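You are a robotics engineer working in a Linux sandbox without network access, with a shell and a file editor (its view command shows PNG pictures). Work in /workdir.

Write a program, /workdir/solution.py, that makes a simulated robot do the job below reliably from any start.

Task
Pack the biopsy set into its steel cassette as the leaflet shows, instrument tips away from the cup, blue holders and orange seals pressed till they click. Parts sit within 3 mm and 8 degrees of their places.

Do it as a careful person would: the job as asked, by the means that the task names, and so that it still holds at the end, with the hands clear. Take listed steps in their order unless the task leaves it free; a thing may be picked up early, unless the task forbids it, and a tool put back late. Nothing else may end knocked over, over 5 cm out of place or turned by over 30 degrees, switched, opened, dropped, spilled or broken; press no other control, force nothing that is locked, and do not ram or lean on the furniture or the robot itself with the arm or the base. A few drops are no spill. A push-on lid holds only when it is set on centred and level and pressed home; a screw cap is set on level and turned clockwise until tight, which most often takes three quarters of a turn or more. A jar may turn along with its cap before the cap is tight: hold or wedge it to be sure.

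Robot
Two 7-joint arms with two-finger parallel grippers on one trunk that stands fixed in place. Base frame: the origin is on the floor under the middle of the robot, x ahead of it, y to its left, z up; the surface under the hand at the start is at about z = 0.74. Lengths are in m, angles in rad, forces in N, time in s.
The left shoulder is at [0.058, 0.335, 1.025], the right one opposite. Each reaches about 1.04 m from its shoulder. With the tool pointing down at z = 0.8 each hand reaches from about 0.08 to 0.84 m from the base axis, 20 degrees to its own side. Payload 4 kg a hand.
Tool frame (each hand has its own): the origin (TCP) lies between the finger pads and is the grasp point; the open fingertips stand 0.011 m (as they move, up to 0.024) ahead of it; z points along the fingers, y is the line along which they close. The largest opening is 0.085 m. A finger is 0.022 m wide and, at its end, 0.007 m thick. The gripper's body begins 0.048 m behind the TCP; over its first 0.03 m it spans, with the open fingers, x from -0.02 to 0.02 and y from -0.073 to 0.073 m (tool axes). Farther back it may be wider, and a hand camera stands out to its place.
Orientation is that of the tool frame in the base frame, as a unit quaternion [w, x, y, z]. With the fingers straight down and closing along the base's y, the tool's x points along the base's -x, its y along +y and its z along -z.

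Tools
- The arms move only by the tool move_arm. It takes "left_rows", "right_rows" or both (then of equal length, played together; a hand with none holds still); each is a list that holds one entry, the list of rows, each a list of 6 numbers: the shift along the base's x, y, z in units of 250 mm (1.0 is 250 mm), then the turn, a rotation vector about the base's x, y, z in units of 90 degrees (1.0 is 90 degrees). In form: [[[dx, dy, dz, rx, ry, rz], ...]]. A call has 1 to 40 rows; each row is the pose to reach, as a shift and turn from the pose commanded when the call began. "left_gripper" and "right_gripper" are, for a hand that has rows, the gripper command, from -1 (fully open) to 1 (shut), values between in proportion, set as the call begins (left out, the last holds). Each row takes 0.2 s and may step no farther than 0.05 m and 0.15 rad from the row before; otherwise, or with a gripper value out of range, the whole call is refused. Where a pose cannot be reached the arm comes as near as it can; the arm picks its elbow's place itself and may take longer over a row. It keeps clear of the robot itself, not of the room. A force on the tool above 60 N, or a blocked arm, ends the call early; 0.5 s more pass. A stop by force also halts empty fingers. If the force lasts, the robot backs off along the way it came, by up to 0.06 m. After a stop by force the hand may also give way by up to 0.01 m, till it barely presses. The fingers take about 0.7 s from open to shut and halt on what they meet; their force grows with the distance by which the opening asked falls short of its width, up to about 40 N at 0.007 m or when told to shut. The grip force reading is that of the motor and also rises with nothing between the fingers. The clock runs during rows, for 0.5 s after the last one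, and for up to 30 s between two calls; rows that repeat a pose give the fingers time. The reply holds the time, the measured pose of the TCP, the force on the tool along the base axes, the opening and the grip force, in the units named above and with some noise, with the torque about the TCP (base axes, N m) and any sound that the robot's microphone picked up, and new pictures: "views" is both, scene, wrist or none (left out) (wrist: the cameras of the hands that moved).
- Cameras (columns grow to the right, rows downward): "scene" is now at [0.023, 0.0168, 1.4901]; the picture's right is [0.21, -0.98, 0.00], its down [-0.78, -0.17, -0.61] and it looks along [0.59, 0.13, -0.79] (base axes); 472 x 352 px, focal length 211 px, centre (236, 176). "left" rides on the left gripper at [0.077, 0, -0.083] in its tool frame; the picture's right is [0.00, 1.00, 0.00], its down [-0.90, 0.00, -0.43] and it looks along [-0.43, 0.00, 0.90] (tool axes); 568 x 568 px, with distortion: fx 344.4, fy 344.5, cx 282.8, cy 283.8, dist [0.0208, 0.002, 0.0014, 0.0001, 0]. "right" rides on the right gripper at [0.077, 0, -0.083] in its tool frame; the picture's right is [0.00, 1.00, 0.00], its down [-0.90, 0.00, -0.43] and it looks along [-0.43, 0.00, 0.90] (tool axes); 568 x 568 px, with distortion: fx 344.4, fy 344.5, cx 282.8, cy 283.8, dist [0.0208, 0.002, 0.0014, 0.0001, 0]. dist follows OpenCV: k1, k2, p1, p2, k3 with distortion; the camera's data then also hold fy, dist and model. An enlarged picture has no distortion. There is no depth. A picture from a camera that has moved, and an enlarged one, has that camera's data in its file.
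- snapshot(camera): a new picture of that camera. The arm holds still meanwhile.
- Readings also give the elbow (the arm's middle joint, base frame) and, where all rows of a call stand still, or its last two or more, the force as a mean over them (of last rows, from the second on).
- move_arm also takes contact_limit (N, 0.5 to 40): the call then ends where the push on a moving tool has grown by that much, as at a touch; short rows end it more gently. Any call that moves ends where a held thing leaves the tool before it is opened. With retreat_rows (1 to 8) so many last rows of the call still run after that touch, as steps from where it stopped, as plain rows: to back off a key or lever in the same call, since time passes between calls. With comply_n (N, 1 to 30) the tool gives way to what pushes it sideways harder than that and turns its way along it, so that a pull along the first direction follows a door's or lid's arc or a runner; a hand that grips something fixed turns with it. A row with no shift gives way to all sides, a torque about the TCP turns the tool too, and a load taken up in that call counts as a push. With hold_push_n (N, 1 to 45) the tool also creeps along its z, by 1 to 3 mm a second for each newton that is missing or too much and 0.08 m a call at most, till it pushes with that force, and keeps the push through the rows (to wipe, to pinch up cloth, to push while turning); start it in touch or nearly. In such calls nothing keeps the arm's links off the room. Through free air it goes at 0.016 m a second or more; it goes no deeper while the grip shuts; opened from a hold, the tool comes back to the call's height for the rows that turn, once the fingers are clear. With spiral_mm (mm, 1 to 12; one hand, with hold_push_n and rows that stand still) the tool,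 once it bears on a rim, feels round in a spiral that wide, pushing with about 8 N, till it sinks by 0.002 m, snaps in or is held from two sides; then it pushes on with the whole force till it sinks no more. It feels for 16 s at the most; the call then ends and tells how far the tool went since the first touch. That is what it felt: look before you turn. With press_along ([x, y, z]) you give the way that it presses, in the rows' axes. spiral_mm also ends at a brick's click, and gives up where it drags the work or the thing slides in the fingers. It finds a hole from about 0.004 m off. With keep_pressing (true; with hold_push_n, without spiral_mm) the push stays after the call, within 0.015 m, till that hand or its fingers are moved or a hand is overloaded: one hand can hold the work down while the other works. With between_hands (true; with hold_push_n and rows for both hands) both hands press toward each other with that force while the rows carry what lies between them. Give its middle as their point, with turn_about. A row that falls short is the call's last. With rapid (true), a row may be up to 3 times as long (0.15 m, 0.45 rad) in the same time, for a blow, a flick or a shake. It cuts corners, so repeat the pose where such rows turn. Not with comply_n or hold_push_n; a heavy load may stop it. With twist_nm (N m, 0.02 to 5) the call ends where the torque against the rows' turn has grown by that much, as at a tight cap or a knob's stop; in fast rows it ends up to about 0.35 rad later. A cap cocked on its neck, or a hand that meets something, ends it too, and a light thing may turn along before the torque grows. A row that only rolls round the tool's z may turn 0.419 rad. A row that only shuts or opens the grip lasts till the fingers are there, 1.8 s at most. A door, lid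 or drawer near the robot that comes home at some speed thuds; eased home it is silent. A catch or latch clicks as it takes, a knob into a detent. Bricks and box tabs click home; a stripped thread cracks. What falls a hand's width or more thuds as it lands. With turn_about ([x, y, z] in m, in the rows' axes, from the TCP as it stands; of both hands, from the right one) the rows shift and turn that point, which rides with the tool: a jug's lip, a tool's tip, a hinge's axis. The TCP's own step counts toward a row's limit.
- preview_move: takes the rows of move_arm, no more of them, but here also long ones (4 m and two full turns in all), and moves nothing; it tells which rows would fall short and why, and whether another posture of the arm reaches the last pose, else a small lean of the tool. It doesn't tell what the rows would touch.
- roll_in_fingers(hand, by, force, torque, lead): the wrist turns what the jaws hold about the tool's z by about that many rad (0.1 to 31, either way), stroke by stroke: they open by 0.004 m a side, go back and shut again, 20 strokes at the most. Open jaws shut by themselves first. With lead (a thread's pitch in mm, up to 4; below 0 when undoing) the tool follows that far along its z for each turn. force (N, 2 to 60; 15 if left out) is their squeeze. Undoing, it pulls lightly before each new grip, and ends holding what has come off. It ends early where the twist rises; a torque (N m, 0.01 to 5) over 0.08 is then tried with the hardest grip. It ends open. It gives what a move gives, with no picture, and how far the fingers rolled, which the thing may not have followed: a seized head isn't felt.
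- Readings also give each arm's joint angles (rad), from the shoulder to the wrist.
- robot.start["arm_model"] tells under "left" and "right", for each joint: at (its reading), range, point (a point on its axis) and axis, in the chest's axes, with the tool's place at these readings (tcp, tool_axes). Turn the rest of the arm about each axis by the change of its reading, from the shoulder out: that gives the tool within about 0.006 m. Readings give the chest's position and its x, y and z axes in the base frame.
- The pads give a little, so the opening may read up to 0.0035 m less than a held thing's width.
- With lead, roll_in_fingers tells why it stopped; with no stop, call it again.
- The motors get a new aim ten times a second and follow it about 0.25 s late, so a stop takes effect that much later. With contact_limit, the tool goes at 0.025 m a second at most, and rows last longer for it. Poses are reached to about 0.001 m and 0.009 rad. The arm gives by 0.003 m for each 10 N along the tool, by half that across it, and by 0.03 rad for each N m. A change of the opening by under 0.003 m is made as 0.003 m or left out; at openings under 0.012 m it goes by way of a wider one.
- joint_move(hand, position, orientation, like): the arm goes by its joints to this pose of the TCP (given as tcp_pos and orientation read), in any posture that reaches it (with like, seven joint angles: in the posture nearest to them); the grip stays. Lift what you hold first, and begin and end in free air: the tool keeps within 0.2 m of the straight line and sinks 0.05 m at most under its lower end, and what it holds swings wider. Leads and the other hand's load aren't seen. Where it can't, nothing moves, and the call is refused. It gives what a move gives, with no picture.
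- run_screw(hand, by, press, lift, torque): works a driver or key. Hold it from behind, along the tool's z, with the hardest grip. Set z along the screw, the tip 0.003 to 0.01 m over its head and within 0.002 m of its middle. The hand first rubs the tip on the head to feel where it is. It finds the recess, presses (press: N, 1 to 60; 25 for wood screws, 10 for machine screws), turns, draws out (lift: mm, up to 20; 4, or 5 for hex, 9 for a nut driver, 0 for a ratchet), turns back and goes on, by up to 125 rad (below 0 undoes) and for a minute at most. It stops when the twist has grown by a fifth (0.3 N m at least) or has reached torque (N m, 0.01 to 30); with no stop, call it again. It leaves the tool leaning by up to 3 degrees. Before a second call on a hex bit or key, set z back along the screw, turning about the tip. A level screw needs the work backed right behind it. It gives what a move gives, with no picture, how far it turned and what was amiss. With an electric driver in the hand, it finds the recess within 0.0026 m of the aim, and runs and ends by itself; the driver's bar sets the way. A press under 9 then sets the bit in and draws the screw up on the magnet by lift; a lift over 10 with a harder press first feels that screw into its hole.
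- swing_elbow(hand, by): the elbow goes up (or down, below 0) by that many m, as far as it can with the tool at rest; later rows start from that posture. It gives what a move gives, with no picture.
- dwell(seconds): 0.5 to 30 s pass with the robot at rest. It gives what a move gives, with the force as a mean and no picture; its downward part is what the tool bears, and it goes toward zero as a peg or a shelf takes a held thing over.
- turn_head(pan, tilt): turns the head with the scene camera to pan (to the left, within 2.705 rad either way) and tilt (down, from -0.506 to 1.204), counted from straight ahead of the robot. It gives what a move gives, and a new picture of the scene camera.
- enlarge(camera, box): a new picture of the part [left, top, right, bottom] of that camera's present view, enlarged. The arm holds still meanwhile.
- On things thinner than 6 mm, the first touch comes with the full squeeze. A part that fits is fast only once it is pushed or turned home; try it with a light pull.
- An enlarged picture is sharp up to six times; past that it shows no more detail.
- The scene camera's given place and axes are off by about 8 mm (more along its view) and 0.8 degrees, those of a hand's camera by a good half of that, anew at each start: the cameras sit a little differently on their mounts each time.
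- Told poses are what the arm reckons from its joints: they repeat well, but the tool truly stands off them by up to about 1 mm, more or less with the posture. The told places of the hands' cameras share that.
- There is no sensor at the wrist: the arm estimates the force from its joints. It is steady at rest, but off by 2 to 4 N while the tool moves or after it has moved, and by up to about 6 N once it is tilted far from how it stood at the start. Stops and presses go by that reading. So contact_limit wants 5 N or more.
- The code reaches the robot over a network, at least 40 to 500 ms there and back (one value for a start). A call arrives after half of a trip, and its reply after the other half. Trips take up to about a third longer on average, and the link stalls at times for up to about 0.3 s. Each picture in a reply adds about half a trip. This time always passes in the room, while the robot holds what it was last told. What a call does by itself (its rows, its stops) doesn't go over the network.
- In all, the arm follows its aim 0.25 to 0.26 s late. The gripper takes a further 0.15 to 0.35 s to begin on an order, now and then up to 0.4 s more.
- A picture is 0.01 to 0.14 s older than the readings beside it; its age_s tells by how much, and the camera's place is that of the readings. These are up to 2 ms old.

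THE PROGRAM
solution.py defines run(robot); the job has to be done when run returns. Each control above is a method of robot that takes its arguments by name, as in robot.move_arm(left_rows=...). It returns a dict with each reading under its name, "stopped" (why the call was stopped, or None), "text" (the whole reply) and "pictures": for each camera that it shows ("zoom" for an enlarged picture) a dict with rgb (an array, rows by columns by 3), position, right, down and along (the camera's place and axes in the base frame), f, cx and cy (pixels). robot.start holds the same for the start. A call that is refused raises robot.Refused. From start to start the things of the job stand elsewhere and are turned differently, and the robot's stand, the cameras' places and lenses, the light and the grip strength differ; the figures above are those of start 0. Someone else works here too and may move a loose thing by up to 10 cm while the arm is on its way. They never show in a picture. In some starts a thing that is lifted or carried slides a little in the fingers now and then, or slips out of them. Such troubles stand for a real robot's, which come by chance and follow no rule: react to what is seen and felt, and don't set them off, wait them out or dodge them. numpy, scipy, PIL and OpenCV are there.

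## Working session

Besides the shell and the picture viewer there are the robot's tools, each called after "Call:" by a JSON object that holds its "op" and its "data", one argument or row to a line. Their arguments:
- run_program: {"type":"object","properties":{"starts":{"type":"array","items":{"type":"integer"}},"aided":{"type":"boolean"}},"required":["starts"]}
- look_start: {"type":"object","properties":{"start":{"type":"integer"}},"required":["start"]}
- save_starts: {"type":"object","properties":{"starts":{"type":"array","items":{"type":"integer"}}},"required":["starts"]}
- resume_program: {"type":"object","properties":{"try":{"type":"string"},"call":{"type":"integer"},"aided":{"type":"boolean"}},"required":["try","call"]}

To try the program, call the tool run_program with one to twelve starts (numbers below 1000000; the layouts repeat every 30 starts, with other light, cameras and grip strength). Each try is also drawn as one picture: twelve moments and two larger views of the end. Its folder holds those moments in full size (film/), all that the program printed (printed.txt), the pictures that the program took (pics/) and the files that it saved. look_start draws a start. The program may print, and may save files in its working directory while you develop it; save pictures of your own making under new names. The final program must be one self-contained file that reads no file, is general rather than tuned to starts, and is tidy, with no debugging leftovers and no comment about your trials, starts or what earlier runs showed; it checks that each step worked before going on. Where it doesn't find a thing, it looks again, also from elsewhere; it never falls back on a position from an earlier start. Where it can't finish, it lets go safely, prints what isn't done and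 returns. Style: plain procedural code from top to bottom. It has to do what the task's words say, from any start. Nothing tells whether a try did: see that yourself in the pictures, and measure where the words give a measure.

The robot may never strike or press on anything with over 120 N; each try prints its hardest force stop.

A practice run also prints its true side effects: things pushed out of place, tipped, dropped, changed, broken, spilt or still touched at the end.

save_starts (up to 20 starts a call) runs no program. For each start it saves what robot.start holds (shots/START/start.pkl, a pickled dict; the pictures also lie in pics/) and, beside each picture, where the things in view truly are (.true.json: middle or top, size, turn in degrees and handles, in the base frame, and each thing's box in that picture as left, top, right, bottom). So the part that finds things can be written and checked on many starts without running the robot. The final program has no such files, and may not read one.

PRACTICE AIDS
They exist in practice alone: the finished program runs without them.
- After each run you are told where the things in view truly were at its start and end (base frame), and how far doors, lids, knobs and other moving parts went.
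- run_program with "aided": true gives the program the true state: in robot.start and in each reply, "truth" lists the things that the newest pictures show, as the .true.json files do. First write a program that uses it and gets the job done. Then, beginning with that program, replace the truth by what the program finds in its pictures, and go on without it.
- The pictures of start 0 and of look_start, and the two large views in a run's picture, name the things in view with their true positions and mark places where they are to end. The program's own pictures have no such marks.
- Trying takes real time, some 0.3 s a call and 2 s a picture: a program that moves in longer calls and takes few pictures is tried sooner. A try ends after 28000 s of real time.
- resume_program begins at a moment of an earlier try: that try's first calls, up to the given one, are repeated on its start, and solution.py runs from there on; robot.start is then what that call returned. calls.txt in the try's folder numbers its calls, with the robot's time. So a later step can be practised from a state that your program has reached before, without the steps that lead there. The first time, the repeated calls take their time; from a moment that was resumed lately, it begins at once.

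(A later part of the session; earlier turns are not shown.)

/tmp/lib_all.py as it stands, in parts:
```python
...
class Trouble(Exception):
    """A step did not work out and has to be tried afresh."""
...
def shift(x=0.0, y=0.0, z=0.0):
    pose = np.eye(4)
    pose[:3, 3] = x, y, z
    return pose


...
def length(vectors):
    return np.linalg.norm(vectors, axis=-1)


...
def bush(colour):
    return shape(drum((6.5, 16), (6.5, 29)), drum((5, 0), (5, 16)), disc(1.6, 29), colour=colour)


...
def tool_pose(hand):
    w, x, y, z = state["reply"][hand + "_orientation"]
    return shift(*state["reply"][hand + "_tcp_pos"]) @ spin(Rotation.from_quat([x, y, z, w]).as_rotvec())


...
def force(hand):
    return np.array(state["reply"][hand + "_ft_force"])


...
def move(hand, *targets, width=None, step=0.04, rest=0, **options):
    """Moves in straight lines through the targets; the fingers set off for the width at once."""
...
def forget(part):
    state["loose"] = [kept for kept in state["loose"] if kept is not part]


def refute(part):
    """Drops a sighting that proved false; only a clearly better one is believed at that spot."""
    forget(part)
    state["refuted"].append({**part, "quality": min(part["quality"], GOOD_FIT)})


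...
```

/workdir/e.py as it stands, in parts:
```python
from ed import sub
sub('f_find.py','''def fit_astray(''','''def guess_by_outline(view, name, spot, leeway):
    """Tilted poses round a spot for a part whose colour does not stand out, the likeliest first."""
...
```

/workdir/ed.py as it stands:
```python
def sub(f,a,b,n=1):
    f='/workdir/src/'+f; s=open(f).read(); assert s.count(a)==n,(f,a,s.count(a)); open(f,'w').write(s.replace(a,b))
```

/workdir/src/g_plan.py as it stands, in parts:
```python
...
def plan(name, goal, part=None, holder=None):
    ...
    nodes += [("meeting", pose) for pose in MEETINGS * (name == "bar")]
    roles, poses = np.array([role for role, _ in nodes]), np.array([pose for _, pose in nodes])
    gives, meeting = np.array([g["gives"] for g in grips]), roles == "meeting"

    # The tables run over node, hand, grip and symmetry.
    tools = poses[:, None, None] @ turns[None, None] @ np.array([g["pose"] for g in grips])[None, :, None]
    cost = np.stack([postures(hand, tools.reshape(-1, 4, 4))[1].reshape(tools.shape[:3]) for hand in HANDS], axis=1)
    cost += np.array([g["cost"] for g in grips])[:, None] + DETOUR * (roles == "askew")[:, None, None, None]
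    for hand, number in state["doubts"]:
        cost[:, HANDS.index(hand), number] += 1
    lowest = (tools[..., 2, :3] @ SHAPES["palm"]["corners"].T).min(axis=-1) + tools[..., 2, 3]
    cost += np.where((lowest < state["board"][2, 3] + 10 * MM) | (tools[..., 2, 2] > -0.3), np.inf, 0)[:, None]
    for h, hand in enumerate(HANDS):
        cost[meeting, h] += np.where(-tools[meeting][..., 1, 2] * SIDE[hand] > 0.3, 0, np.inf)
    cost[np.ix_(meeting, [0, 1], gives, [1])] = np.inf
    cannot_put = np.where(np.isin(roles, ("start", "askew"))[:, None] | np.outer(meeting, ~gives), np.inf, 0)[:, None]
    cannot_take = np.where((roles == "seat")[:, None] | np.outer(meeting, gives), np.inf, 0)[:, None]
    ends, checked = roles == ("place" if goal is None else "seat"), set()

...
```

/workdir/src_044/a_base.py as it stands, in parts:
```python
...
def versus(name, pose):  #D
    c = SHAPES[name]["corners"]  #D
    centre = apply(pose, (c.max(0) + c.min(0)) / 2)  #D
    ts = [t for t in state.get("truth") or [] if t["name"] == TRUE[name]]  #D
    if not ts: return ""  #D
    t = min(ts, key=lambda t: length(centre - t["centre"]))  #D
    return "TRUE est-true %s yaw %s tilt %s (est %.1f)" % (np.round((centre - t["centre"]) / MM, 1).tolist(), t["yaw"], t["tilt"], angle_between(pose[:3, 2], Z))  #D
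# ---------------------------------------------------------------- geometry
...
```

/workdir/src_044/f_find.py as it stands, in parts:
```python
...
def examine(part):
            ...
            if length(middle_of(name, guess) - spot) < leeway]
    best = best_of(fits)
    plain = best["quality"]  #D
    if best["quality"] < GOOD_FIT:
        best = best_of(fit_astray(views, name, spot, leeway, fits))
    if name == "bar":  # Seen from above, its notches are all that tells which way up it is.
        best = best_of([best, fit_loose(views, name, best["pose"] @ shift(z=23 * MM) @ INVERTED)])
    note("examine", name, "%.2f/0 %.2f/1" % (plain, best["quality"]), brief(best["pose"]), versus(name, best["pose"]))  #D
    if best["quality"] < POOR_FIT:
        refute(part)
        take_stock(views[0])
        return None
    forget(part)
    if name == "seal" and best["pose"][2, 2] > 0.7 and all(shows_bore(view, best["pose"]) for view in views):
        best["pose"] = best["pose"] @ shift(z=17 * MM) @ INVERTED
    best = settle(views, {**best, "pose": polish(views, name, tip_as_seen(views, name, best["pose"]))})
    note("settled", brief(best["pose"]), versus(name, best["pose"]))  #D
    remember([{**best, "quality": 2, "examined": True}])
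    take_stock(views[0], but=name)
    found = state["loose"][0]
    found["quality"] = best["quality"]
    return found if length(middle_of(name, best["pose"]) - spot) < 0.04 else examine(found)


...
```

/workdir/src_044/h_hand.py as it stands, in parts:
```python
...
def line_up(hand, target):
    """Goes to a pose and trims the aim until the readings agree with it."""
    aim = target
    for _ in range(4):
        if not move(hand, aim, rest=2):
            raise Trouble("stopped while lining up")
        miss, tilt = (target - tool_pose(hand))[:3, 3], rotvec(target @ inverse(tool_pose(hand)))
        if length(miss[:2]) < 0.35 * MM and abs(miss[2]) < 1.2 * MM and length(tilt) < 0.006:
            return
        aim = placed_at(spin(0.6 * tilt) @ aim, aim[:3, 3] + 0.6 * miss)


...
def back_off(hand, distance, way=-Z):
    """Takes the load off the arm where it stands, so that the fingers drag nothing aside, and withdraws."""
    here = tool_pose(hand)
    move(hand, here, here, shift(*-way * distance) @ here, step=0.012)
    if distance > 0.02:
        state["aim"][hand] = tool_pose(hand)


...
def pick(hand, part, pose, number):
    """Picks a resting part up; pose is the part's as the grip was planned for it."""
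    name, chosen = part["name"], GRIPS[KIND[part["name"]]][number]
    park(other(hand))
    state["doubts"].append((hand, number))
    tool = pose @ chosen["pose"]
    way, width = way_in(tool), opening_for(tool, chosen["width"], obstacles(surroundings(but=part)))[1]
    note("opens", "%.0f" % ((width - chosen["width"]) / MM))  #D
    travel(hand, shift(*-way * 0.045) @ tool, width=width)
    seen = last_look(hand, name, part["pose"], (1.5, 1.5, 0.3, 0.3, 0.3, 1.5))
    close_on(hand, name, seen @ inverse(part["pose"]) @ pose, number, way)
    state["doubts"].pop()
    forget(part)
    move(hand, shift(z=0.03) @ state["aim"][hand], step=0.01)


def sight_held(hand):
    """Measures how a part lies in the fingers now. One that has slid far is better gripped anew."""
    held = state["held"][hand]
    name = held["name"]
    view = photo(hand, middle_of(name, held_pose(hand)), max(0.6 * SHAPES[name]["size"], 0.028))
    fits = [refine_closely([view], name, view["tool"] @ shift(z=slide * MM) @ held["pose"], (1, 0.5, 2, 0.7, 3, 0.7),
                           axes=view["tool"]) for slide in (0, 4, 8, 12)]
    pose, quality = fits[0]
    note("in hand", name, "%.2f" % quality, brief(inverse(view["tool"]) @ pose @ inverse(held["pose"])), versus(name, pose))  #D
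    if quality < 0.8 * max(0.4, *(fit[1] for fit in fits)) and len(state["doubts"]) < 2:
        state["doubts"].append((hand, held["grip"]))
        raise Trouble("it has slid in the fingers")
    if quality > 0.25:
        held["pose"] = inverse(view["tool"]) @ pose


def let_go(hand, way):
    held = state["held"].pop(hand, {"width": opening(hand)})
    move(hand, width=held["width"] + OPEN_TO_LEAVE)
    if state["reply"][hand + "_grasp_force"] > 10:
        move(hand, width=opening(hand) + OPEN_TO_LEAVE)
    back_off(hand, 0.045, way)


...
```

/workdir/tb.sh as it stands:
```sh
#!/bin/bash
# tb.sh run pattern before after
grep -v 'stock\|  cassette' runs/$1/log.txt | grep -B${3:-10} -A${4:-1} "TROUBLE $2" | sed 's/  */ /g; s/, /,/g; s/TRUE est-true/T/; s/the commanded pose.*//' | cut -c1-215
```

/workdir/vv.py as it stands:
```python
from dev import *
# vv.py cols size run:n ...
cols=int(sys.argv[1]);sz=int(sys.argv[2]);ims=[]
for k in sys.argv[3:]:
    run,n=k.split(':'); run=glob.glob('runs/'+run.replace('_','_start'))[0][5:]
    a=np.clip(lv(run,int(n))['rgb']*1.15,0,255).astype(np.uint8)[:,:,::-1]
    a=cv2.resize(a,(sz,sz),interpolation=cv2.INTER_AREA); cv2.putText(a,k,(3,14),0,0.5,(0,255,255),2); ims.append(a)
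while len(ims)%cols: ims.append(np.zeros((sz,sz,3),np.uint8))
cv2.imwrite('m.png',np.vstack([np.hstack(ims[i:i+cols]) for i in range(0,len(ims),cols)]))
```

```bash
cd /workdir; grep -v 'stock\|  cassette' runs/045_start212/log.txt | sed -n '/INJECT drop/,/STEP black/p' | sed 's/  */ /g; s/, /,/g; s/TRUE est-true/T/; s/the commanded pose.*//; s/stops so far: [0-9]*//' | cut -c1-200 | grep -v photo | tail -72
```

```text
1274.3 266 l [467.8,310.3,893.3] [-0.3,-12.9,-3.6] err [-0.2,0.5,-0.1] F [1.3,-0.4,0.2] w 0.0852 0.1 
1279.0 266 l [372.1,215.1,893.4] [-2.3,-12.8,-21.4] err [-0.1,0.4,0.0] F [-0.7,-0.8,0.7] w 0.0852 0.1 
1280.8 280 examine white bush 0.37/0 0.42/1 [493.1,256.9,772.2] [83.4,51.8,-42.0] T [-159.9,361.5,-10.1] yaw -86.0 tilt 90 (est 95.1)
1280.8 284 settled [493.1,256.9,772.2] [69.9,75.0,-64.0] T [-159.9,361.5,-10.1] yaw -86.0 tilt 90 (est 95.1)
1280.8 285 plan white bush 6.62 121 | take left g18 1.6 [506,225,788,-6,42,-86] | place left g18 1.8 [665,281,780,-54,-54,-78] | take left g12 0.0 [662,260,789,0,-8,0] | seat left g12 0.1 [613,-37,797
1280.8 285 opens 8
1304.8 285 l [528.0,227.5,826.4] [-5.6,42.6,-86.6] err [-0.1,-0.4,-0.1] F [0.2,-1.6,-1.1] w 0.0212 0.0 
1306.5 285 last look white bush 0.35 0.29 [0.2,-0.1,-0.0] [0.0,0.0,-0.2] T [-159.6,361.4,-10.1] yaw -86.0 tilt 90 (est 95.1)
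1308.9 285 l [516.7,226.3,806.9] [-5.4,42.6,-86.6] err [-0.2,-0.0,0.3] F [-0.6,-0.6,0.3] w 0.0212 0.0 
1311.7 285 l [505.9,225.0,787.2] [-5.4,42.6,-86.6] err [-0.0,0.0,-0.1] F [0.3,-0.4,-0.3] w 0.0212 0.1 
1313.5 285 l [506.4,225.1,787.3] [-5.2,42.3,-86.2] err [0.5,0.1,-0.0] F [0.6,-0.2,-0.5] w 0.0156 34.1 
1315.3 285 l [506.0,225.0,787.3] [-5.7,42.7,-86.2] err [0.1,0.0,-0.0] F [-0.1,0.3,-1.0] w 0.0212 0.1 
1317.5 285 l [527.7,227.6,826.3] [-5.7,42.5,-86.2] err [-0.5,-0.1,-0.0] F [0.3,-0.1,-0.5] w 0.0212 0.0 
1317.5 285 TROUBLE white bush the fingers missed it
1321.8 286 l [669.1,191.6,1017.4] [-2.1,-17.8,-13.0] err [0.4,0.1,0.4] F [1.3,-0.2,1.3] w 0.0852 0.1 
1327.2 286 l [668.4,442.8,1017.1] [1.5,-17.9,9.9] err [0.7,0.6,0.1] F [0.3,-0.6,1.9] w 0.0852 0.0 
1332.9 286 l [369.4,435.8,1016.5] [2.9,-17.6,17.6] err [0.3,0.1,-0.5] F [0.9,0.3,1.2] w 0.0852 0.1 
1338.3 286 l [371.7,198.9,1016.7] [-3.7,-17.7,-23.3] err [0.1,-0.5,-0.3] F [-0.4,0.2,1.2] w 0.0852 0.0 
1352.9 295 l [360.1,519.9,1029.7] [-1.3,5.1,31.5] err [0.1,-0.1,-0.3] F [0.2,0.3,1.3] w 0.0852 0.1 
1358.0 295 r [668.9,-96.4,1017.4] [3.8,-17.8,21.2] err [0.2,-0.3,-0.5] F [0.8,-1.1,-1.2] w 0.0852 0.1 
1363.6 295 r [666.5,-347.7,1017.4] [0.0,-17.9,-1.4] err [0.2,-0.6,-0.5] F [1.0,0.0,-0.1] w 0.0852 0.0 
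1369.3 295 r [366.1,-347.0,1017.4] [0.1,-18.0,-2.3] err [-0.3,-0.8,-0.5] F [2.0,-1.1,-0.6] w 0.0852 0.2 
1374.8 295 r [374.3,-107.0,1017.1] [6.0,-17.0,35.8] err [0.3,0.2,-0.8] F [1.6,-1.4,-2.0] w 0.0852 0.0 
1392.8 306 r [359.9,-520.9,1028.8] [1.9,4.6,-31.4] err [-0.1,-0.9,-1.2] F [1.2,-1.1,-1.9] w 0.0852 0.0 
1396.6 306 l [479.8,249.6,875.9] [-1.3,-12.8,-11.6] err [0.4,-0.3,-0.3] F [0.4,0.1,2.0] w 0.0852 0.0 
1401.3 306 l [414.0,162.9,881.7] [-2.0,-7.8,-28.8] err [0.9,0.0,0.2] F [1.5,0.3,0.3] w 0.0852 0.0 
1403.1 318 examine white bush 0.40/0 0.43/1 [496.0,189.5,781.0] [-42.8,110.2,99.6] T [-158.5,322.9,-1.7] yaw -86.0 tilt 90 (est 96.5)
1403.1 321 settled [496.0,189.5,781.0] [-75.6,73.1,67.4] T [-158.5,322.9,-1.7] yaw -86.0 tilt 90 (est 96.5)
1421.3 322 l [472.1,281.3,899.9] [-0.9,-12.9,-7.7] err [0.8,0.8,0.3] F [0.6,-0.6,0.5] w 0.0852 0.0 
1426.1 322 l [374.1,187.8,899.7] [-3.1,-12.9,-25.4] err [-0.0,0.4,0.1] F [1.9,0.1,0.1] w 0.0852 0.1 
1428.0 334 examine white bush 0.34/0 0.42/1 [494.8,222.8,772.8] [70.8,76.7,-68.2] T [-158.9,327.4,-9.7] yaw -86.0 tilt 90 (est 95.8)
1428.0 337 settled [494.8,222.8,772.8] [72.7,74.0,-65.7] T [-158.9,327.4,-9.7] yaw -86.0 tilt 90 (est 95.8)
1428.0 339 plan white bush 6.21 123 | take right g6 1.6 [505,186,785,65,-20,69] | place right g6 1.5 [481,-151,784,-10,37,29] | take left g12 0.0 [463,-158,789,-3,-8,-45] | seat left g12 0.1 [613,-37,
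1449.1 339 l [360.2,520.5,1029.7] [-1.6,5.0,31.6] err [0.2,0.5,-0.3] F [-0.2,-0.8,0.5] w 0.0852 0.1 
1449.1 339 opens 8
1455.9 339 r [527.0,187.6,823.3] [65.2,-20.0,69.1] err [0.0,-0.1,-0.7] F [2.7,-1.0,-2.5] w 0.0216 0.2 
1457.6 339 last look white bush 0.38 0.30 [-0.3,-0.4,0.0] [0.0,0.0,0.0] T [-159.2,327.0,-9.6] yaw -86.0 tilt 90 (est 95.8)
1460.1 339 r [515.3,186.1,804.0] [65.1,-19.9,69.0] err [0.1,-0.3,-0.0] F [2.8,-0.1,-0.8] w 0.0216 0.1 
1461.7 339 r [515.4,185.7,803.3] [64.9,-20.3,69.3] err [0.2,-1.0,-0.7] F [1.3,-1.4,-0.5] w 0.0216 0.2 
1463.3 339 r [515.5,186.1,803.8] [64.7,-20.6,68.9] err [0.4,-1.0,-0.7] F [2.3,-1.0,-1.5] w 0.0216 0.0 
1464.9 339 r [515.3,187.1,804.0] [64.4,-20.0,68.7] err [0.4,-0.2,-0.6] F [3.7,-0.8,0.2] w 0.0216 0.0 
1467.7 339 r [503.9,185.7,784.5] [64.5,-19.9,68.8] err [-0.0,-0.8,-1.0] F [3.4,-0.4,-1.2] w 0.0216 0.0 
1469.4 339 r [505.6,185.4,784.4] [64.1,-20.4,68.9] err [1.7,-1.1,-1.1] F [4.8,-1.0,-0.8] w 0.0172 33.4 
1471.3 339 r [504.5,185.8,784.7] [64.7,-20.0,68.8] err [0.6,-0.7,-0.8] F [2.5,-1.2,-1.7] w 0.0216 0.0 
1473.6 339 r [526.9,187.1,823.4] [64.9,-19.8,69.3] err [0.1,-0.4,-0.3] F [1.7,-1.5,-1.1] w 0.0216 0.0 
1473.6 339 TROUBLE white bush the fingers missed it
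1480.1 339 r [359.8,-520.1,1029.7] [1.4,4.9,-31.9] err [-0.2,-0.1,-0.3] F [0.8,-1.3,-1.7] w 0.0216 0.2 
1484.6 339 l [669.5,191.4,1016.5] [-2.1,-17.8,-13.3] err [0.8,-0.1,-0.5] F [-0.8,0.3,0.5] w 0.0852 0.2 
1490.2 339 l [668.3,443.7,1016.9] [1.5,-17.7,9.9] err [0.6,1.5,-0.1] F [0.8,-0.3,1.3] w 0.0852 0.0 
1495.9 339 l [369.3,435.4,1016.6] [2.9,-17.7,17.8] err [0.2,-0.3,-0.4] F [1.1,0.7,1.3] w 0.0852 0.1 
1501.1 339 l [371.7,199.8,1016.7] [-3.7,-17.7,-23.7] err [0.1,0.4,-0.3] F [0.5,0.4,0.7] w 0.0852 0.2 
1515.9 348 l [360.3,520.8,1030.1] [-1.5,4.9,31.8] err [0.3,0.8,0.1] F [1.3,0.1,2.2] w 0.0852 0.2 
1520.8 348 r [668.5,-96.0,1017.4] [3.4,-18.2,21.0] err [-0.2,0.1,-0.5] F [1.6,-1.6,0.3] w 0.0852 0.0 
1526.3 348 r [666.3,-347.9,1018.2] [-0.3,-18.2,-1.3] err [0.0,-0.8,0.3] F [0.9,-0.8,-0.4] w 0.0852 0.0 
1532.0 348 r [366.4,-346.6,1017.7] [-0.3,-18.3,-2.6] err [0.0,-0.4,-0.2] F [1.2,-1.0,-1.2] w 0.0852 0.0 
1537.4 348 r [374.0,-107.0,1017.2] [5.5,-17.4,35.2] err [-0.0,0.2,-0.7] F [1.1,-1.8,-0.4] w 0.0852 0.1 
1555.3 360 r [665.4,-187.9,892.6] [1.6,-13.2,13.2] err [0.5,0.4,-0.7] F [0.2,-0.6,-1.3] w 0.0852 0.1 
1560.1 360 r [570.8,-89.2,888.8] [4.1,-17.9,25.0] err [0.2,0.5,0.1] F [0.7,-2.0,-1.5] w 0.0852 0.0 
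1561.9 371 examine white bush 0.48/0 0.48/1 [684.0,-120.1,765.2] [-1.5,92.5,1.5] T [43.5,-0.6,-16.5] yaw -94.0 tilt 86 (est 92.5)
1561.9 374 settled [684.0,-119.9,765.3] [-1.2,92.7,1.2] T [43.5,-0.6,-16.4] yaw -94.0 tilt 86 (est 92.7)
1561.9 376 plan white bush 11.33 393 | take right g19 1.5 [708,-124,783,15,3,1] | place right g19 1.9 [445,-160,775,-3,-3,-90] | take right g16 1.1 [445,-172,774,37,37,-84] | place right g16 0.7 [647,
1561.9 376 opens 8
1580.9 376 r [708.3,-136.8,826.7] [14.8,2.8,1.1] err [0.1,-0.8,0.0] F [0.7,-0.9,-1.8] w 0.0208 0.0 
1582.8 376 last look white bush 0.35 0.16 [-0.3,1.0,0.0] [0.0,-0.0,1.0] T [16.3,7.3,-2.3] yaw -93.0 tilt 86 (est 92.7)
1585.3 376 r [712.6,-135.6,820.4] [14.1,2.0,1.4] err [4.6,-6.5,15.9] F [-1.4,-9.5,20.2] w 0.0216 2.9 
1586.9 376 r [712.7,-135.3,820.4] [14.4,2.0,2.0] err [7.5,-10.1,25.5] F [-4.6,-14.6,32.2] w 0.022 3.9 
1588.5 376 r [712.6,-134.9,820.4] [14.0,2.1,2.0] err [10.3,-13.5,35.1] F [-4.7,-18.2,43.0] w 0.0224 5.6 
1589.9 376 r [712.6,-133.8,824.1] [14.0,2.2,2.0] err [13.0,-15.9,48.4] F [-5.5,-0.9,7.5] w 0.0208 0.1 ,the hardest at 61 N stopped in row 3 (right hand): the force on the tool passed its limit at 61 N
1589.9 376 TROUBLE white bush stopped while lining up
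1589.9 376 FAILED white bush: stopped while lining up
1594.9 376 r [360.8,-520.5,1025.6] [2.0,4.9,-31.8] err [0.8,-0.5,-4.4] F [-0.1,-1.1,-0.5] w 0.0236 0.0 ,the hardest at 61 N
1594.9 376 STEP black bush
```

```bash
cd /workdir && grep -v 'stock\|  cassette' runs/045_start212/log.txt | sed -n '/INJECT drop/,/STEP black/p' | sed 's/  */ /g; s/, /,/g; s/TRUE est-true/T/; s/the commanded pose.*//; s/stops so far: [0-9]*//' | cut -c1-190 | grep -v 'w 0.085' | head -42
```

```text
 962.3 126 INJECT drop [-49.7,-103.1,44.9] [0.4,0.1,0.0]
 964.1 126 r [611.9,-54.6,837.5] [0.3,-7.7,-0.1] err [-0.0,-0.4,-0.0] F [0.9,-1.1,0.5] w 0.0256 0.0 
 966.0 126 r [611.9,-54.6,837.5] [0.3,-7.7,-0.1] err [-0.0,-0.4,-0.0] F [1.0,-1.1,0.6] w 0.0 27.1 
 966.0 126 LOST white bush
 966.0 126 TROUBLE white bush it slipped out of the fingers
 970.2 126 photo 85 right
 975.0 126 photo 86 right
 975.0 139 examine white bush 0.44/0 0.46/1 [648.0,5.6,768.7] [83.7,86.0,-56.0] T [40.4,50.2,-2.8] yaw -141.0 tilt 31 (est 112.0)
 975.0 143 settled [649.4,6.5,769.3] [85.4,84.9,-57.7] T [41.3,51.1,-2.1] yaw -141.0 tilt 31 (est 112.0)
 997.8 144 photo 87 right
1002.5 144 photo 88 right
1002.5 158 examine white bush 0.43/0 0.45/1 [649.9,5.2,754.8] [65.2,50.6,-62.7] T [41.9,49.0,-8.1] yaw -141.0 tilt 31 (est 77.5)
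1002.5 161 settled [649.9,5.2,757.3] [59.8,60.1,-74.5] T [41.9,49.0,-5.5] yaw -141.0 tilt 31 (est 77.5)
1002.5 165 plan white bush 12.18 370 | take right g17 7.5 [650,-21,784,20,20,-88] | place right g17 1.6 [645,254,780,7,-52,14] | take left g12 0.0 [662,260,789,0,-8,0] | seat left g12 0.1 [6
1002.5 165 opens 8
1029.5 165 r [650.7,-21.8,829.8] [20.0,20.0,-88.1] err [0.7,-0.6,0.7] F [0.3,-2.0,-0.3] w 0.0208 0.0 
1031.3 165 photo 89 right
1031.3 165 last look white bush 0.27 0.08 [-0.4,-0.1,-0.0] [-0.0,-0.0,-0.0] T [41.5,48.9,-5.6] yaw -141.0 tilt 31 (est 77.5)
1031.3 165 TROUBLE white bush it is no longer there
1037.4 165 r [359.6,-521.0,1030.6] [1.6,4.6,-32.0] err [-0.4,-1.0,0.6] F [0.9,-0.7,-1.3] w 0.0208 0.0 
1043.7 165 photo 90 left
1049.2 165 photo 91 left
1054.9 165 photo 92 left
1060.3 165 photo 93 left
1082.4 177 photo 94 right
1087.8 177 photo 95 right
1093.5 177 photo 96 right
1099.2 177 photo 97 right
1122.7 190 photo 98 left
1127.6 190 photo 99 left
1127.6 201 examine white bush 0.27/0 0.41/1 [468.3,219.0,771.0] [-36.6,114.2,101.6] T [-139.8,291.4,3.3] yaw -141.0 tilt 31 (est 96.8)
1145.8 203 photo 100 left
1154.3 207 photo 101 left
1158.9 207 photo 102 left
1158.9 217 examine white bush 0.28/0 0.29/1 [438.4,257.4,794.2] [-114.3,-34.8,102.4] T [-184.0,315.4,26.6] yaw -141.0 tilt 31 (est 96.2)
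1175.4 219 photo 103 left
1180.3 219 photo 104 left
1180.3 229 examine white bush 0.24/0 0.38/1 [468.2,324.7,768.4] [84.8,43.7,-42.0] T [-139.8,368.2,1.8] yaw -141.0 tilt 31 (est 92.5)
1196.8 231 photo 105 left
1201.3 231 photo 106 left
1201.3 241 examine white bush 0.29/0 0.42/1 [468.1,219.6,767.1] [-59.5,74.4,81.1] T [-139.8,292.0,2.4] yaw -141.0 tilt 31 (est 85.0)
1201.3 244 settled [468.1,219.6,767.1] [-65.5,65.6,71.5] T [-139.8,292.0,2.4] yaw -141.0 tilt 31 (est 85.0)
```

```bash
cd /workdir && grep -v 'stock\|  cassette' runs/045_start212/log.txt | sed -n '/INJECT drop/,/STEP black/p' | sed 's/  */ /g; s/, /,/g; s/TRUE est-true/T/; s/the commanded pose.*//; s/stops so far: [0-9]*//' | cut -c1-190 | grep -v 'w 0.085' | sed -n 43,60p; python3 vv.py 3 500 045_212:85 045_212:86 045_212:106
```

```text
1201.3 247 plan white bush 3.45 83 | take left g9 2.0 [468,259,777,-54,-54,-78] | seat left g9 1.4 [610,-37,796,-25,0,178]
1201.3 247 opens 8
1223.6 247 l [468.3,258.6,822.5] [-53.3,-54.0,-78.2] err [0.1,0.0,0.4] F [-0.5,1.6,1.2] w 0.0212 0.1 
1225.2 247 photo 107 left
1225.2 247 last look white bush 0.34 0.57 [0.1,0.5,-0.0] [0.0,-0.0,0.3] T [-139.7,292.5,2.4] yaw -141.0 tilt 31 (est 85.0)
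1227.9 247 l [467.6,259.5,799.2] [-53.2,-53.9,-78.1] err [-0.6,0.5,0.2] F [-1.0,2.4,2.2] w 0.0212 0.1 
1229.6 247 l [468.4,259.6,799.5] [-53.3,-53.7,-77.4] err [-0.1,0.9,0.5] F [-1.2,2.1,1.3] w 0.0212 0.1 
1231.2 247 l [468.0,258.2,799.1] [-53.5,-53.5,-77.8] err [-0.4,-0.2,0.4] F [-0.8,1.6,2.7] w 0.0212 0.0 
1232.8 247 l [469.0,259.5,799.2] [-53.5,-53.5,-77.8] err [0.5,0.6,0.5] F [-0.2,3.1,3.4] w 0.0212 0.1 
1235.5 247 l [468.4,259.5,776.6] [-53.6,-53.5,-77.9] err [-0.1,0.6,0.1] F [-2.1,2.0,2.4] w 0.0212 0.1 
1237.2 247 l [468.4,259.6,776.8] [-53.6,-53.5,-77.9] err [-0.1,0.7,0.3] F [-2.4,3.3,3.0] w 0.012 34.0 
1239.0 247 l [469.3,258.4,800.7] [-53.1,-51.9,-77.1] err [0.8,-0.5,-5.8] F [4.0,-5.7,-18.9] w 0.0124 34.0 
1242.0 247 l [517.1,158.7,837.7] [-39.5,-30.0,-117.2] err [-93.5,195.6,18.3] F [-0.9,1.4,0.9] w 0.0 25.9  stopped in row 10 (left hand): the held thing left the tool; 
1242.0 247 LOST white bush
1242.0 247 TROUBLE white bush it slipped out of the fingers
1248.2 247 photo 108 left
1252.9 247 photo 109 left
1252.9 261 examine white bush 0.44/0 0.46/1 [495.3,223.3,767.7] [-65.1,55.3,72.1] T [-159.5,356.5,-10.4] yaw -86.0 tilt 90 (est 78.4)
```

View /workdir/m.png

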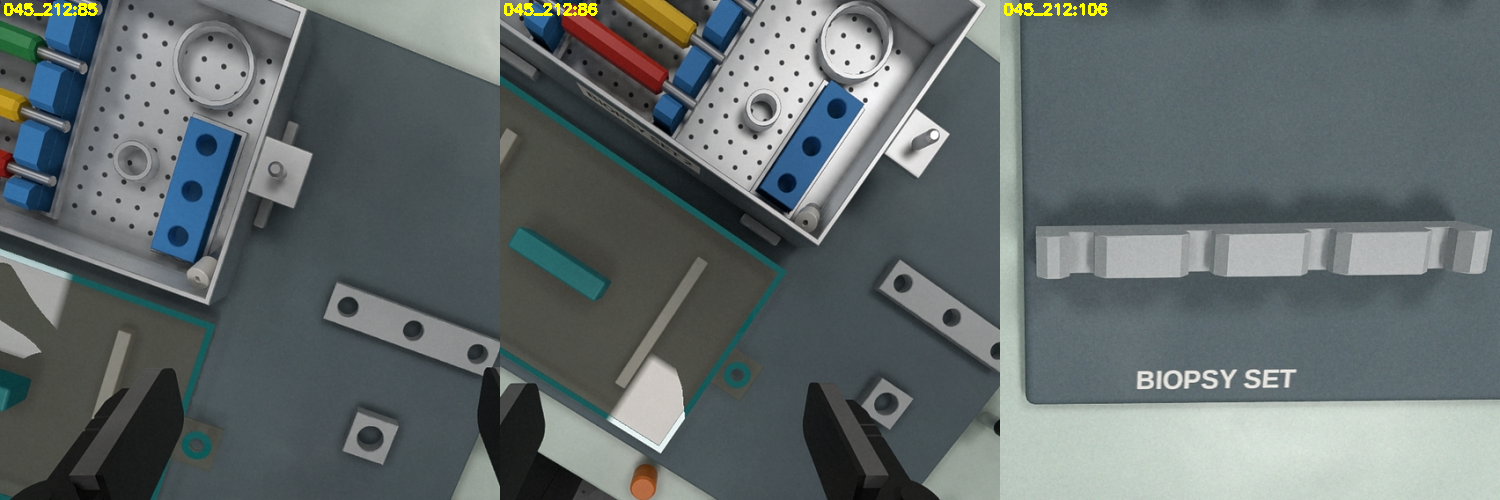

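```bash
cd /workdir && cat > st3.py <<'EOF'
import glob,re,os,ast,collections
import numpy as np
real=collections.defaultdict(list); fake=collections.defaultdict(list); pulls=[]; ll=collections.defaultdict(list)
for R in sorted(glob.glob('runs/02[6-9]*')+glob.glob('runs/0[34]*')):
    f=R+'/log.txt'
    if not os.path.exists(f): continue
    L=open(f).read().splitlines(); prev=None
    for i,l in enumerate(L):
        m=re.search(r'examine ([a-z ]+) [\d.]+/0 ([\d.]+)/1 .*?(?:est-true (\[.*?\]))? ?(yaw.*)?$',l)
        if m and float(m.group(2))>=0.42:
            e=np.linalg.norm(ast.literal_eval(m.group(3))) if m.group(3) else None
            if e is not None: (real if e<12 else fake)[m.group(1)].append(float(m.group(2)))
        m=re.search(r' ([lr]) (\[.*?\]) \[.*?\] err (\[.*?\]) F (\[.*?\]) w ([\d.]+) ([\d.]+)',l)
        if m:
            cur=(m.group(1),np.array(ast.literal_eval(m.group(2))),np.array(ast.literal_eval(m.group(4))),float(m.group(5)),float(m.group(6)))
            if prev and prev2 and prev2[4]<5 and prev[4]>15 and cur[4]>15 and prev[3]>0.003 and cur[3]>0.003 and cur[0]==prev[0] and 20<(cur[1]-prev[1])[2]<35:
                pulls.append(((prev[2]-cur[2])[2],os.path.basename(R),l.split()[0]))
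            prev2,prev=prev,cur
for k in real:
    r=np.sort(real[k]); f=np.sort(fake[k])
    print(k,len(r),'real low',r[:8],'| fake',len(f),f[-8:])
pulls.sort(); print(len(pulls),np.percentile([p[0] for p in pulls],[1,50,99]),[(round(a,1),b,c) for a,b,c in pulls[-6:]])
EOF
python3 st3.py
```

```text
block 107 real low [0.68 0.71 0.74 0.75 0.76 0.77 0.77 0.77] | fake 0 []
bar 225 real low [0.64 0.69 0.7  0.73 0.73 0.75 0.75 0.75] | fake 0 []
purple gauge 121 real low [0.54 0.56 0.57 0.57 0.58 0.59 0.6  0.61] | fake 1 [0.57]
green tamper 115 real low [0.52 0.53 0.54 0.55 0.55 0.56 0.56 0.57] | fake 0 []
yellow obturator 112 real low [0.61 0.63 0.64 0.64 0.65 0.65 0.66 0.66] | fake 0 []
red probe 127 real low [0.49 0.56 0.57 0.57 0.57 0.58 0.59 0.59] | fake 0 []
white bush 129 real low [0.48 0.53 0.56 0.56 0.59 0.59 0.59 0.61] | fake 10 [0.42 0.43 0.45 0.46 0.46 0.48 0.62 0.64]
black bush 151 real low [0.5  0.51 0.52 0.54 0.57 0.57 0.57 0.57] | fake 1 [0.48]
pink bush 140 real low [0.43 0.51 0.53 0.54 0.54 0.55 0.57 0.57] | fake 2 [0.42 0.43]
vial 120 real low [0.44 0.56 0.59 0.61 0.61 0.62 0.63 0.63] | fake 1 [0.47]
cup 97 real low [0.47 0.48 0.49 0.52 0.53 0.54 0.56 0.57] | fake 7 [0.43 0.45 0.46 0.47 0.47 0.47 0.48]
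lid 91 real low [0.62 0.65 0.66 0.72 0.74 0.74 0.74 0.74] | fake 0 []
seal 181 real low [0.72 0.75 0.76 0.76 0.76 0.76 0.77 0.77] | fake 0 []
1715 [-1.686  1.6    5.5  ] [(np.float64(6.5), '027_start103', '581.6'), (np.float64(6.6), '043_start362', '1019.8'), (np.float64(7.0), '033_start181', '1421.3'), (np.float64(7.8), '032_start166', '3134.0'), (np.float64(9.1), '044_start195', '1517.1'), (np.float64(21.9), '045_start212', '1239.0')]
```

```bash
cd /workdir && grep -H -E "examine white bush .*0.6[24]/1" runs/02[6-9]*/log.txt runs/0[34]*/log.txt | sed 's/  */ /g; s/, /,/g' | cut -c1-200; echo; for r in 216:pink 228:white 215:black; do echo "== $r"; grep -v 'stock\|  cassette' runs/045_start${r%:*}/log.txt | sed -n "/STEP ${r#*:}/,/FAILED/p" | sed -n '/INJECT drop/,$p' | sed 's/  */ /g; s/, /,/g; s/TRUE est-true/T/; s/the commanded pose.*//; s/stops so far: [0-9]*//' | grep -v 'w 0.085' | grep -B3 -E "TROUBLE.*missed" --no-group-separator | cut -c1-150 | head -8;  grep -E "STEP|settled|plan|opens|FAILED|photo" runs/045_start${r%:*}/log.txt | sed -n "/STEP ${r#*:}/,/FAILED/p" | sed 's/  */ /g; s/, /,/g; s/TRUE est-true/T/' | grep -B1 -A2 settled --no-group-separator | cut -c1-130 | sed -n 5,12p; done
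```

```text
runs/027_start104/log.txt: 806.6 140 examine white bush 0.64/0 0.64/1 [596.1,-187.7,752.8] [69.7,66.9,-72.2] TRUE est-true [-1.6,0.8,-0.8] yaw -5.0 tilt 90 (est 88.2)
runs/045_start199/log.txt: 873.8 130 examine white bush 0.64/0 0.64/1 [640.2,-74.4,755.9] [-0.4,-0.6,-0.1] TRUE est-true [-1.9,3.7,-11.6] yaw -98.0 tilt 0 (est 0.7)
runs/045_start215/log.txt: 733.9 126 examine white bush 0.62/0 0.62/1 [725.2,-136.8,755.6] [0.5,1.1,0.0] TRUE est-true [3.5,-2.0,-11.9] yaw -66.0 tilt 0 (est 1.2)
runs/045_start228/log.txt:1007.9 151 examine white bush 0.58/0 0.62/1 [803.4,37.3,762.2] [94.3,34.6,-30.5] TRUE est-true [-0.7,-0.1,-0.0] yaw -22.0 tilt 99 (est 98.7)
runs/045_start228/log.txt:1581.0 359 examine white bush 0.59/0 0.64/1 [808.4,36.6,761.2] [39.3,94.6,-60.6] TRUE est-true [-0.1,-0.3,-0.2] yaw 5.0 tilt 98 (est 95.7)

== 216:pink
1256.1 202 r [576.6,-131.8,786.2] [7.4,15.9,88.1] err [1.5,0.6,1.9] F [2.4,1.4,0.2] w 0.0 31.6
1257.7 202 r [575.6,-131.5,784.1] [7.4,15.9,88.1] err [0.5,0.9,-0.2] F [1.6,0.7,-1.1] w 0.0168 0.1
1259.6 202 r [587.4,-131.0,827.4] [7.4,15.9,88.1] err [0.2,0.7,-0.2] F [0.1,1.2,-1.3] w 0.0168 0.0
1259.6 202 TROUBLE pink bush the fingers missed it
1292.2 213 r [579.0,-147.4,788.0] [24.9,20.4,84.1] err [3.8,-0.9,6.6] F [1.6,1.0,-1.7] w 0.0172 0.0 stopped in row 9 (right hand): the force on the to
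1293.7 213 r [579.1,-147.4,787.8] [24.7,20.1,84.0] err [3.9,-0.4,6.5] F [2.1,1.1,-1.4] w 0.0172 0.1 stopped in row 3 (right hand): the force on the to
1295.6 213 r [600.9,-149.6,826.3] [25.2,20.4,84.0] err [-0.4,-0.1,-0.6] F [2.3,0.6,-3.3] w 0.0172 0.1
1295.6 213 TROUBLE pink bush the fingers missed it
1235.2 192 photo 117 right
1235.2 198 settled [566.7,-168.5,757.2] [-64.7,67.3,69.4] T [1.3,0.0,0.2] yaw -3.0 tilt 90 (est 86.0)
1235.2 202 plan pink bush 23.76 662 | take right g48 12.9 [575,-133,784,7,16,89] | place right g48 3.0 [425,-319,781,2,6,-45] | ta
1235.2 202 opens 4
1268.3 203 photo 120 right
1268.3 208 settled [561.1,-168.1,761.7] [-73.1,75.0,64.9] T [0.5,0.4,2.0] yaw -2.0 tilt 90 (est 96.8)
1268.3 213 plan pink bush 25.94 636 | take right g44 15.0 [574,-148,781,26,20,82] | place right g44 3.1 [614,105,780,11,-11,90] | 
1268.3 213 opens 4
== 228:white
1054.3 159 r [798.2,7.4,787.3] [3.1,-27.9,87.3] err [1.7,0.2,4.8] F [-1.3,-0.4,4.1] w 0.0 21.9 
1056.3 159 r [798.0,7.4,787.3] [3.1,-27.9,87.3] err [1.5,0.2,4.8] F [-1.2,0.3,-0.5] w 0.0209 0.1 
1058.7 159 r [787.3,9.1,831.8] [3.3,-27.7,87.3] err [0.7,1.0,1.0] F [0.4,-0.9,-1.0] w 0.0209 0.2 
1058.7 159 TROUBLE white bush the fingers missed it
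1121.7 179 r [795.1,16.2,785.5] [-23.2,-23.7,88.5] err [0.5,-1.1,3.2] F [-2.2,0.9,3.3] w 0.0 22.5 
1123.1 179 r [794.5,16.6,781.6] [-23.2,-23.7,88.5] err [-0.1,-0.7,-0.7] F [-1.6,0.9,-0.3] w 0.0209 0.1 
1125.3 179 r [771.6,15.6,820.4] [-23.2,-23.7,88.5] err [-0.6,-0.4,-0.3] F [0.5,0.1,0.0] w 0.0209 0.0 
1125.3 179 TROUBLE white bush the fingers missed it
 971.7 121 photo 84 right
 971.7 136 settled [802.2,37.8,768.8] [80.4,86.9,-55.4] T [-0.8,1.2,3.6] yaw -22.0 tilt 99 (est 110.8)
1002.9 138 photo 85 left
1007.9 138 photo 86 left
1007.9 155 settled [803.5,37.9,763.8] [77.2,76.2,-64.7] T [-0.7,0.6,1.3] yaw -22.0 tilt 99 (est 100.0)
1007.9 159 plan white bush 15.51 387 | take right g41 4.6 [797,8,783,4,-27,88] | place right g41 3.0 [563,-159,781,0,-6,0] | take 
1034.7 159 opens 8
1076.7 159 photo 89 left
== 215:black
 866.4 145 l [724.8,-98.2,783.8] [-30.6,-2.9,-7.8] err [1.3,-0.1,3.1] F [0.2,1.8,3.5] w 0.0 32.0
 867.6 145 l [723.8,-98.5,780.3] [-30.2,-2.8,-7.8] err [0.3,-0.4,-0.4] F [0.9,1.2,0.8] w 0.0168 0.1
 869.4 145 l [727.5,-75.8,819.7] [-30.6,-2.4,-7.7] err [0.2,0.5,0.4] F [0.5,0.7,0.5] w 0.0168 0.1
 869.4 145 TROUBLE black bush the fingers missed it
 838.6 137 photo 93 right
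 838.6 141 settled [734.4,-114.2,757.7] [-116.9,11.6,125.3] T [-0.8,0.6,0.7] yaw -99.0 tilt 86 (est 86.0)
 838.6 145 plan black bush 36.93 512 | take left g35 25.9 [724,-99,781,-30,-3,-7] | place left g35 3.1 [715,151,780,-5,-5,-90] | t
 851.6 145 opens 4
 884.5 145 photo 96 right
 884.5 149 settled [735.9,-114.4,757.9] [122.2,1.2,-131.1] T [-0.6,-0.7,0.9] yaw -90.0 tilt 90 (est 86.0)
 895.4 153 photo 97 right
 898.7 153 photo 98 right
```

```bash
cd /workdir && python3 - <<'EOF'
from ed import sub
sub('g_plan.py','''    for hand, number in state["doubts"]:
        cost[:, HANDS.index(hand), number] += 1
''','''    for doubted, hand, number in state["doubts"]:
        if doubted == name:
            cost[:, HANDS.index(hand), number] += 1
''')
sub('h_hand.py','state["doubts"].append((hand, number))','state["doubts"].append((name, hand, number))')
sub('h_hand.py','state["doubts"].append((hand, held["grip"]))','state["doubts"].append((name, hand, held["grip"]))')
sub('h_hand.py','''        if not move(hand, aim, rest=2):
            raise Trouble("stopped while lining up")
''','''        if not move(hand, aim, rest=2) or length((aim - tool_pose(hand))[:3, 3]) > 6 * MM:
            back_off(hand, 0.025)
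            raise Trouble("something is in the way")
''')
sub('h_hand.py','''    forget(part)
    move(hand, shift(z=0.03) @ state["aim"][hand], step=0.01)
''','''    forget(part)
    gripped, unloaded = state["aim"][hand], force(hand)
    move(hand, shift(z=0.03) @ gripped, step=0.01)
    if (unloaded - force(hand))[2] > 13:
        move(hand, gripped, step=0.005)
        let_go(hand, way)
        refute(part)
        raise Trouble("what the fingers took is not loose")
''')
sub('f_find.py','''    if best["quality"] < POOR_FIT:
        refute(part)''','''    if best["quality"] < (FAIR_FIT if name == "white bush" else POOR_FIT):  # The pale stands resemble that bush.
        refute(part)''')
EOF
cat > st4.py <<'EOF'
import glob,re,ast,numpy as np,os
# errors of free moves that end with no stop and small force
E=[]
for R in sorted(glob.glob('runs/033*')+glob.glob('runs/04[34]*')):
    L=open(R+'/log.txt').read().splitlines()
    for i,l in enumerate(L):
        if re.search(r'last look|  cassette \d|INSERTED (.* bush|purple|green|yellow|red)',l) and i+1<len(L):
            m=re.search(r'err (\[.*?\]) F (\[.*?\])',L[i+1])
            if m and 'w 0.085' not in L[i+1]: E.append((round(float(np.linalg.norm(ast.literal_eval(m.group(1)))),1),os.path.basename(R),l[:50],L[i+1][-70:]))
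E.sort(); print(len(E),np.percentile([e[0] for e in E],[50,99,99.9])); [print(e) for e in E[-8:]]
EOF
python3 st4.py
```

```text
1357 [0.7    1.7    2.3644]
(2.0, '043_start305', ' 603.8   104     cassette 61 57 [0.07, 0.13, 0.26,', '0.4, -24.1, 90.5] err [1.1, 0.4, 1.6] F [-2.2, 0.3, 0.3] w 0.0132 43.0')
(2.0, '044_start190', ' 909.4   208 INSERTED white bush -0.5 clicks 0', '[0.3, -9.4, -0.1] err [2.0, 0.1, 0.1] F [6.3, -0.6, -1.6] w 0.012 39.1')
(2.1, '044_start378', '1189.4   176     cassette 60 58 [0.11, 0.52, -0.11', '] err [-0.3, -0.8, 1.9] F [-0.1, 0.3, 1.1] w 0.06 36.4 stops so far: 2')
(2.2, '033_start187', ' 852.4   121 INSERTED pink bush -0.7 clicks 0', '5] err [2.1, 0.4, 0.3] F [2.6, 2.9, 0.9] w 0.0122 40.4 stops so far: 1')
(2.2, '033_start187', ' 927.6   124     cassette 65 62 [-0.01, 0.2, 0.09,', '] err [0.6, 0.1, 2.1] F [-0.6, 0.3, 0.1] w 0.0154 40.5 stops so far: 2')
(2.3, '044_start191', ' 911.0   154 INSERTED black bush -4.7 clicks 0', ' [0.7, -9.8, 14.8] err [2.2, 0.5, 0.0] F [4.9, 3.1, -1.2] w 0.012 35.9')
(2.4, '043_start457', ' 904.8   120 INSERTED pink bush -0.5 clicks 0', '0.1, -33.1, -0.3] err [2.3, 0.4, 0.3] F [4.0, -0.5, 3.3] w 0.0121 31.7')
(3.3, '043_start378', ' 811.8   119 INSERTED black bush -0.3 clicks 0', '1, -16.9, -0.6] err [0.9, -0.4, -3.2] F [4.8, 1.9, -5.3] w 0.0121 37.0')
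```

```bash
cd /workdir && python3 - <<'EOF'
from ed import sub
sub('h_hand.py','length((aim - tool_pose(hand))[:3, 3]) > 6 * MM','length((target - tool_pose(hand))[:3, 3]) > 6 * MM')
EOF
grep -v 'stock\|  cassette' runs/045_start211/log.txt | grep -B12 -A1 "TROUBLE block" | sed 's/  */ /g; s/, /,/g; s/TRUE est-true/T/; s/the commanded pose.*//' | cut -c1-200; echo; for r in 044_start192 045_start199; do ./tb.sh $r "red probe" 16 1 | grep -v 'w 0.085' ; echo; done
```

```text
 176.3 49 photo 27 right
 176.3 51 examine block 0.85/0 0.85/1 [695.0,-255.2,747.5] [-0.5,-0.3,0.0] T [-0.1,-0.2,0.0] yaw -90.0 tilt 0 (est 0.6)
 176.3 51 settled [694.8,-255.1,748.0] [-0.0,0.0,-0.0] T [-0.2,-0.1,0.5] yaw -90.0 tilt 0 (est 0.0)
 176.3 55 plan block 0.64 20 | take right g7 0.0 [688,-255,781,0,-16,0] | seat right g7 0.6 [635,-86,786,0,-16,0]
 176.3 55 opens 8
 183.7 55 r [687.9,-255.5,827.1] [-0.1,-15.9,0.1] err [-0.5,-0.4,0.6] F [1.3,0.6,2.3] w 0.0325 0.0
 185.1 55 photo 28 right
 185.1 55 last look block 0.90 0.89 [-0.0,-0.2,-0.2] [0.0,-0.1,0.1] T [-0.2,-0.3,0.3] yaw -90.0 tilt 0 (est 0.1)
 186.7 55 r [688.2,-255.1,803.4] [-0.1,-16.0,0.1] err [-0.2,0.2,0.1] F [0.8,1.6,1.5] w 0.0325 0.1
 189.2 55 r [687.8,-255.1,788.1] [-0.0,-16.0,0.1] err [-0.6,0.2,6.9] F [4.6,-0.2,0.1] w 0.0325 0.0 stopped in row 9 (right hand): the force on the tool changed by as much as was asked; 
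 190.6 55 r [687.8,-254.9,788.1] [-0.0,-16.0,0.1] err [0.0,0.2,6.8] F [4.1,0.4,0.9] w 0.0325 0.1 stopped in row 4 (right hand): the force on the tool changed by as much as was asked; 
 192.5 55 r [688.0,-255.0,833.2] [-0.1,-16.0,0.1] err [0.2,-0.1,0.1] F [3.1,0.6,-0.9] w 0.0325 0.1
 192.5 55 TROUBLE block the fingers missed it
 194.0 55 r [670.6,-311.4,877.7] [0.3,-13.0,2.0] err [0.0,-0.4,-0.3] F [2.8,1.2,1.3] w 0.0848 0.1

 770.9 113 r [620.8,-64.4,804.2] [5.9,-5.4,90.3] err [0.4,-0.0,-0.1] F [1.9,-1.7,0.9] w 0.0132 42.1 stops so far: 1
 772.4 113 r [621.2,-65.4,804.6] [5.9,-6.1,89.9] err [0.7,-0.7,0.1] F [0.2,-0.6,-0.4] w 0.0132 41.6 stops so far: 1
 774.5 113 r [621.1,-65.2,791.5] [5.9,-6.1,89.9] err [0.6,-0.5,-0.0] F [1.5,0.3,1.5] w 0.0128 41.3 stops so far: 1
 774.5 113 hop 0 [0.1,-0.3,-1.1] [0.2,-0.2,-0.3]
 774.5 113 HOPS 0
 774.5 113 INSERTED red probe -1.1 clicks 0
 776.1 113 r [621.2,-65.2,791.5] [6.2,-5.9,89.8] err [0.2,-0.3,0.0] F [0.4,-0.8,0.5] w 0.0128 41.9 stops so far: 1
 777.6 113 r [621.2,-65.1,791.8] [5.9,-6.1,90.4] err [0.3,-0.4,0.3] F [0.5,-0.5,0.1] w 0.0128 41.4 stops so far: 1
 779.1 113 r [620.9,-64.8,791.3] [5.9,-5.6,89.9] err [0.2,-0.2,-0.0] F [1.1,-0.8,0.1] w 0.0128 42.0 stops so far: 1
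 780.9 113 r [621.2,-64.7,791.6] [5.9,-5.7,89.9] err [0.5,-0.1,0.3] F [1.0,-1.0,0.5] w 0.0176 0.0 stops so far: 1
 783.0 113 r [621.7,-64.9,837.4] [5.9,-5.7,89.9] err [0.5,-0.2,0.8] F [-0.1,0.9,-2.6] w 0.0176 0.1 stops so far: 1
 788.1 114 photo 73 right
 792.6 114 photo 74 right
 792.6 114 CHECK red probe 0.72 [0.6,2.4,-0.3] [-0.1,-0.5,-0.0] T [0.6,-0.3,0.3] yaw -90.0 tilt 15 (est 90.1)
 792.6 114 TROUBLE red probe it is not in its place

 726.9 104 r [620.3,36.5,804.2] [5.9,-5.6,89.5] err [-0.0,-0.3,-0.5] F [1.0,-1.6,1.2] w 0.0133 42.7 stops so far: 1
 728.9 104 r [620.7,36.8,791.4] [5.9,-5.6,89.5] err [0.4,0.0,-0.3] F [1.3,-0.7,1.5] w 0.0133 43.2 stops so far: 1
 728.9 104 hop 0 [0.4,0.0,-1.3] [0.1,0.2,-0.0]
 728.9 104 HOPS 0
 728.9 104 INSERTED red probe -1.3 clicks 0
 730.3 104 r [620.7,36.8,791.4] [5.9,-5.6,89.5] err [0.4,0.0,0.0] F [0.9,-0.9,1.3] w 0.0133 42.5 stops so far: 1
 731.7 104 r [620.7,36.9,791.4] [5.9,-5.6,89.5] err [0.6,0.1,0.0] F [0.9,-0.7,1.3] w 0.0133 42.3 stops so far: 1
 733.1 104 r [620.0,37.0,791.3] [5.9,-5.6,89.5] err [0.2,0.3,-0.1] F [1.9,-0.7,1.1] w 0.0133 43.2 stops so far: 1
 734.5 104 r [620.0,37.0,791.3] [5.9,-5.6,89.5] err [-0.0,0.4,-0.2] F [1.3,-0.9,1.4] w 0.0133 42.7 stops so far: 1
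 736.2 104 r [619.9,37.0,791.2] [5.3,-5.9,89.5] err [-0.1,0.4,-0.3] F [1.3,-1.0,1.1] w 0.0175 0.1 stops so far: 1
 738.2 104 r [620.1,37.6,836.5] [5.5,-6.0,89.5] err [0.2,0.6,0.3] F [0.7,-1.5,0.2] w 0.0175 0.0 stops so far: 1
 743.0 104 photo 73 right
 747.0 104 photo 74 right
 747.0 105 CHECK red probe 0.70 [-0.5,2.9,-0.1] [0.1,-0.5,0.0] T [0.3,0.3,0.1] yaw -90.0 tilt 15 (est 89.9)
 747.0 105 TROUBLE red probe it is not in its place
```

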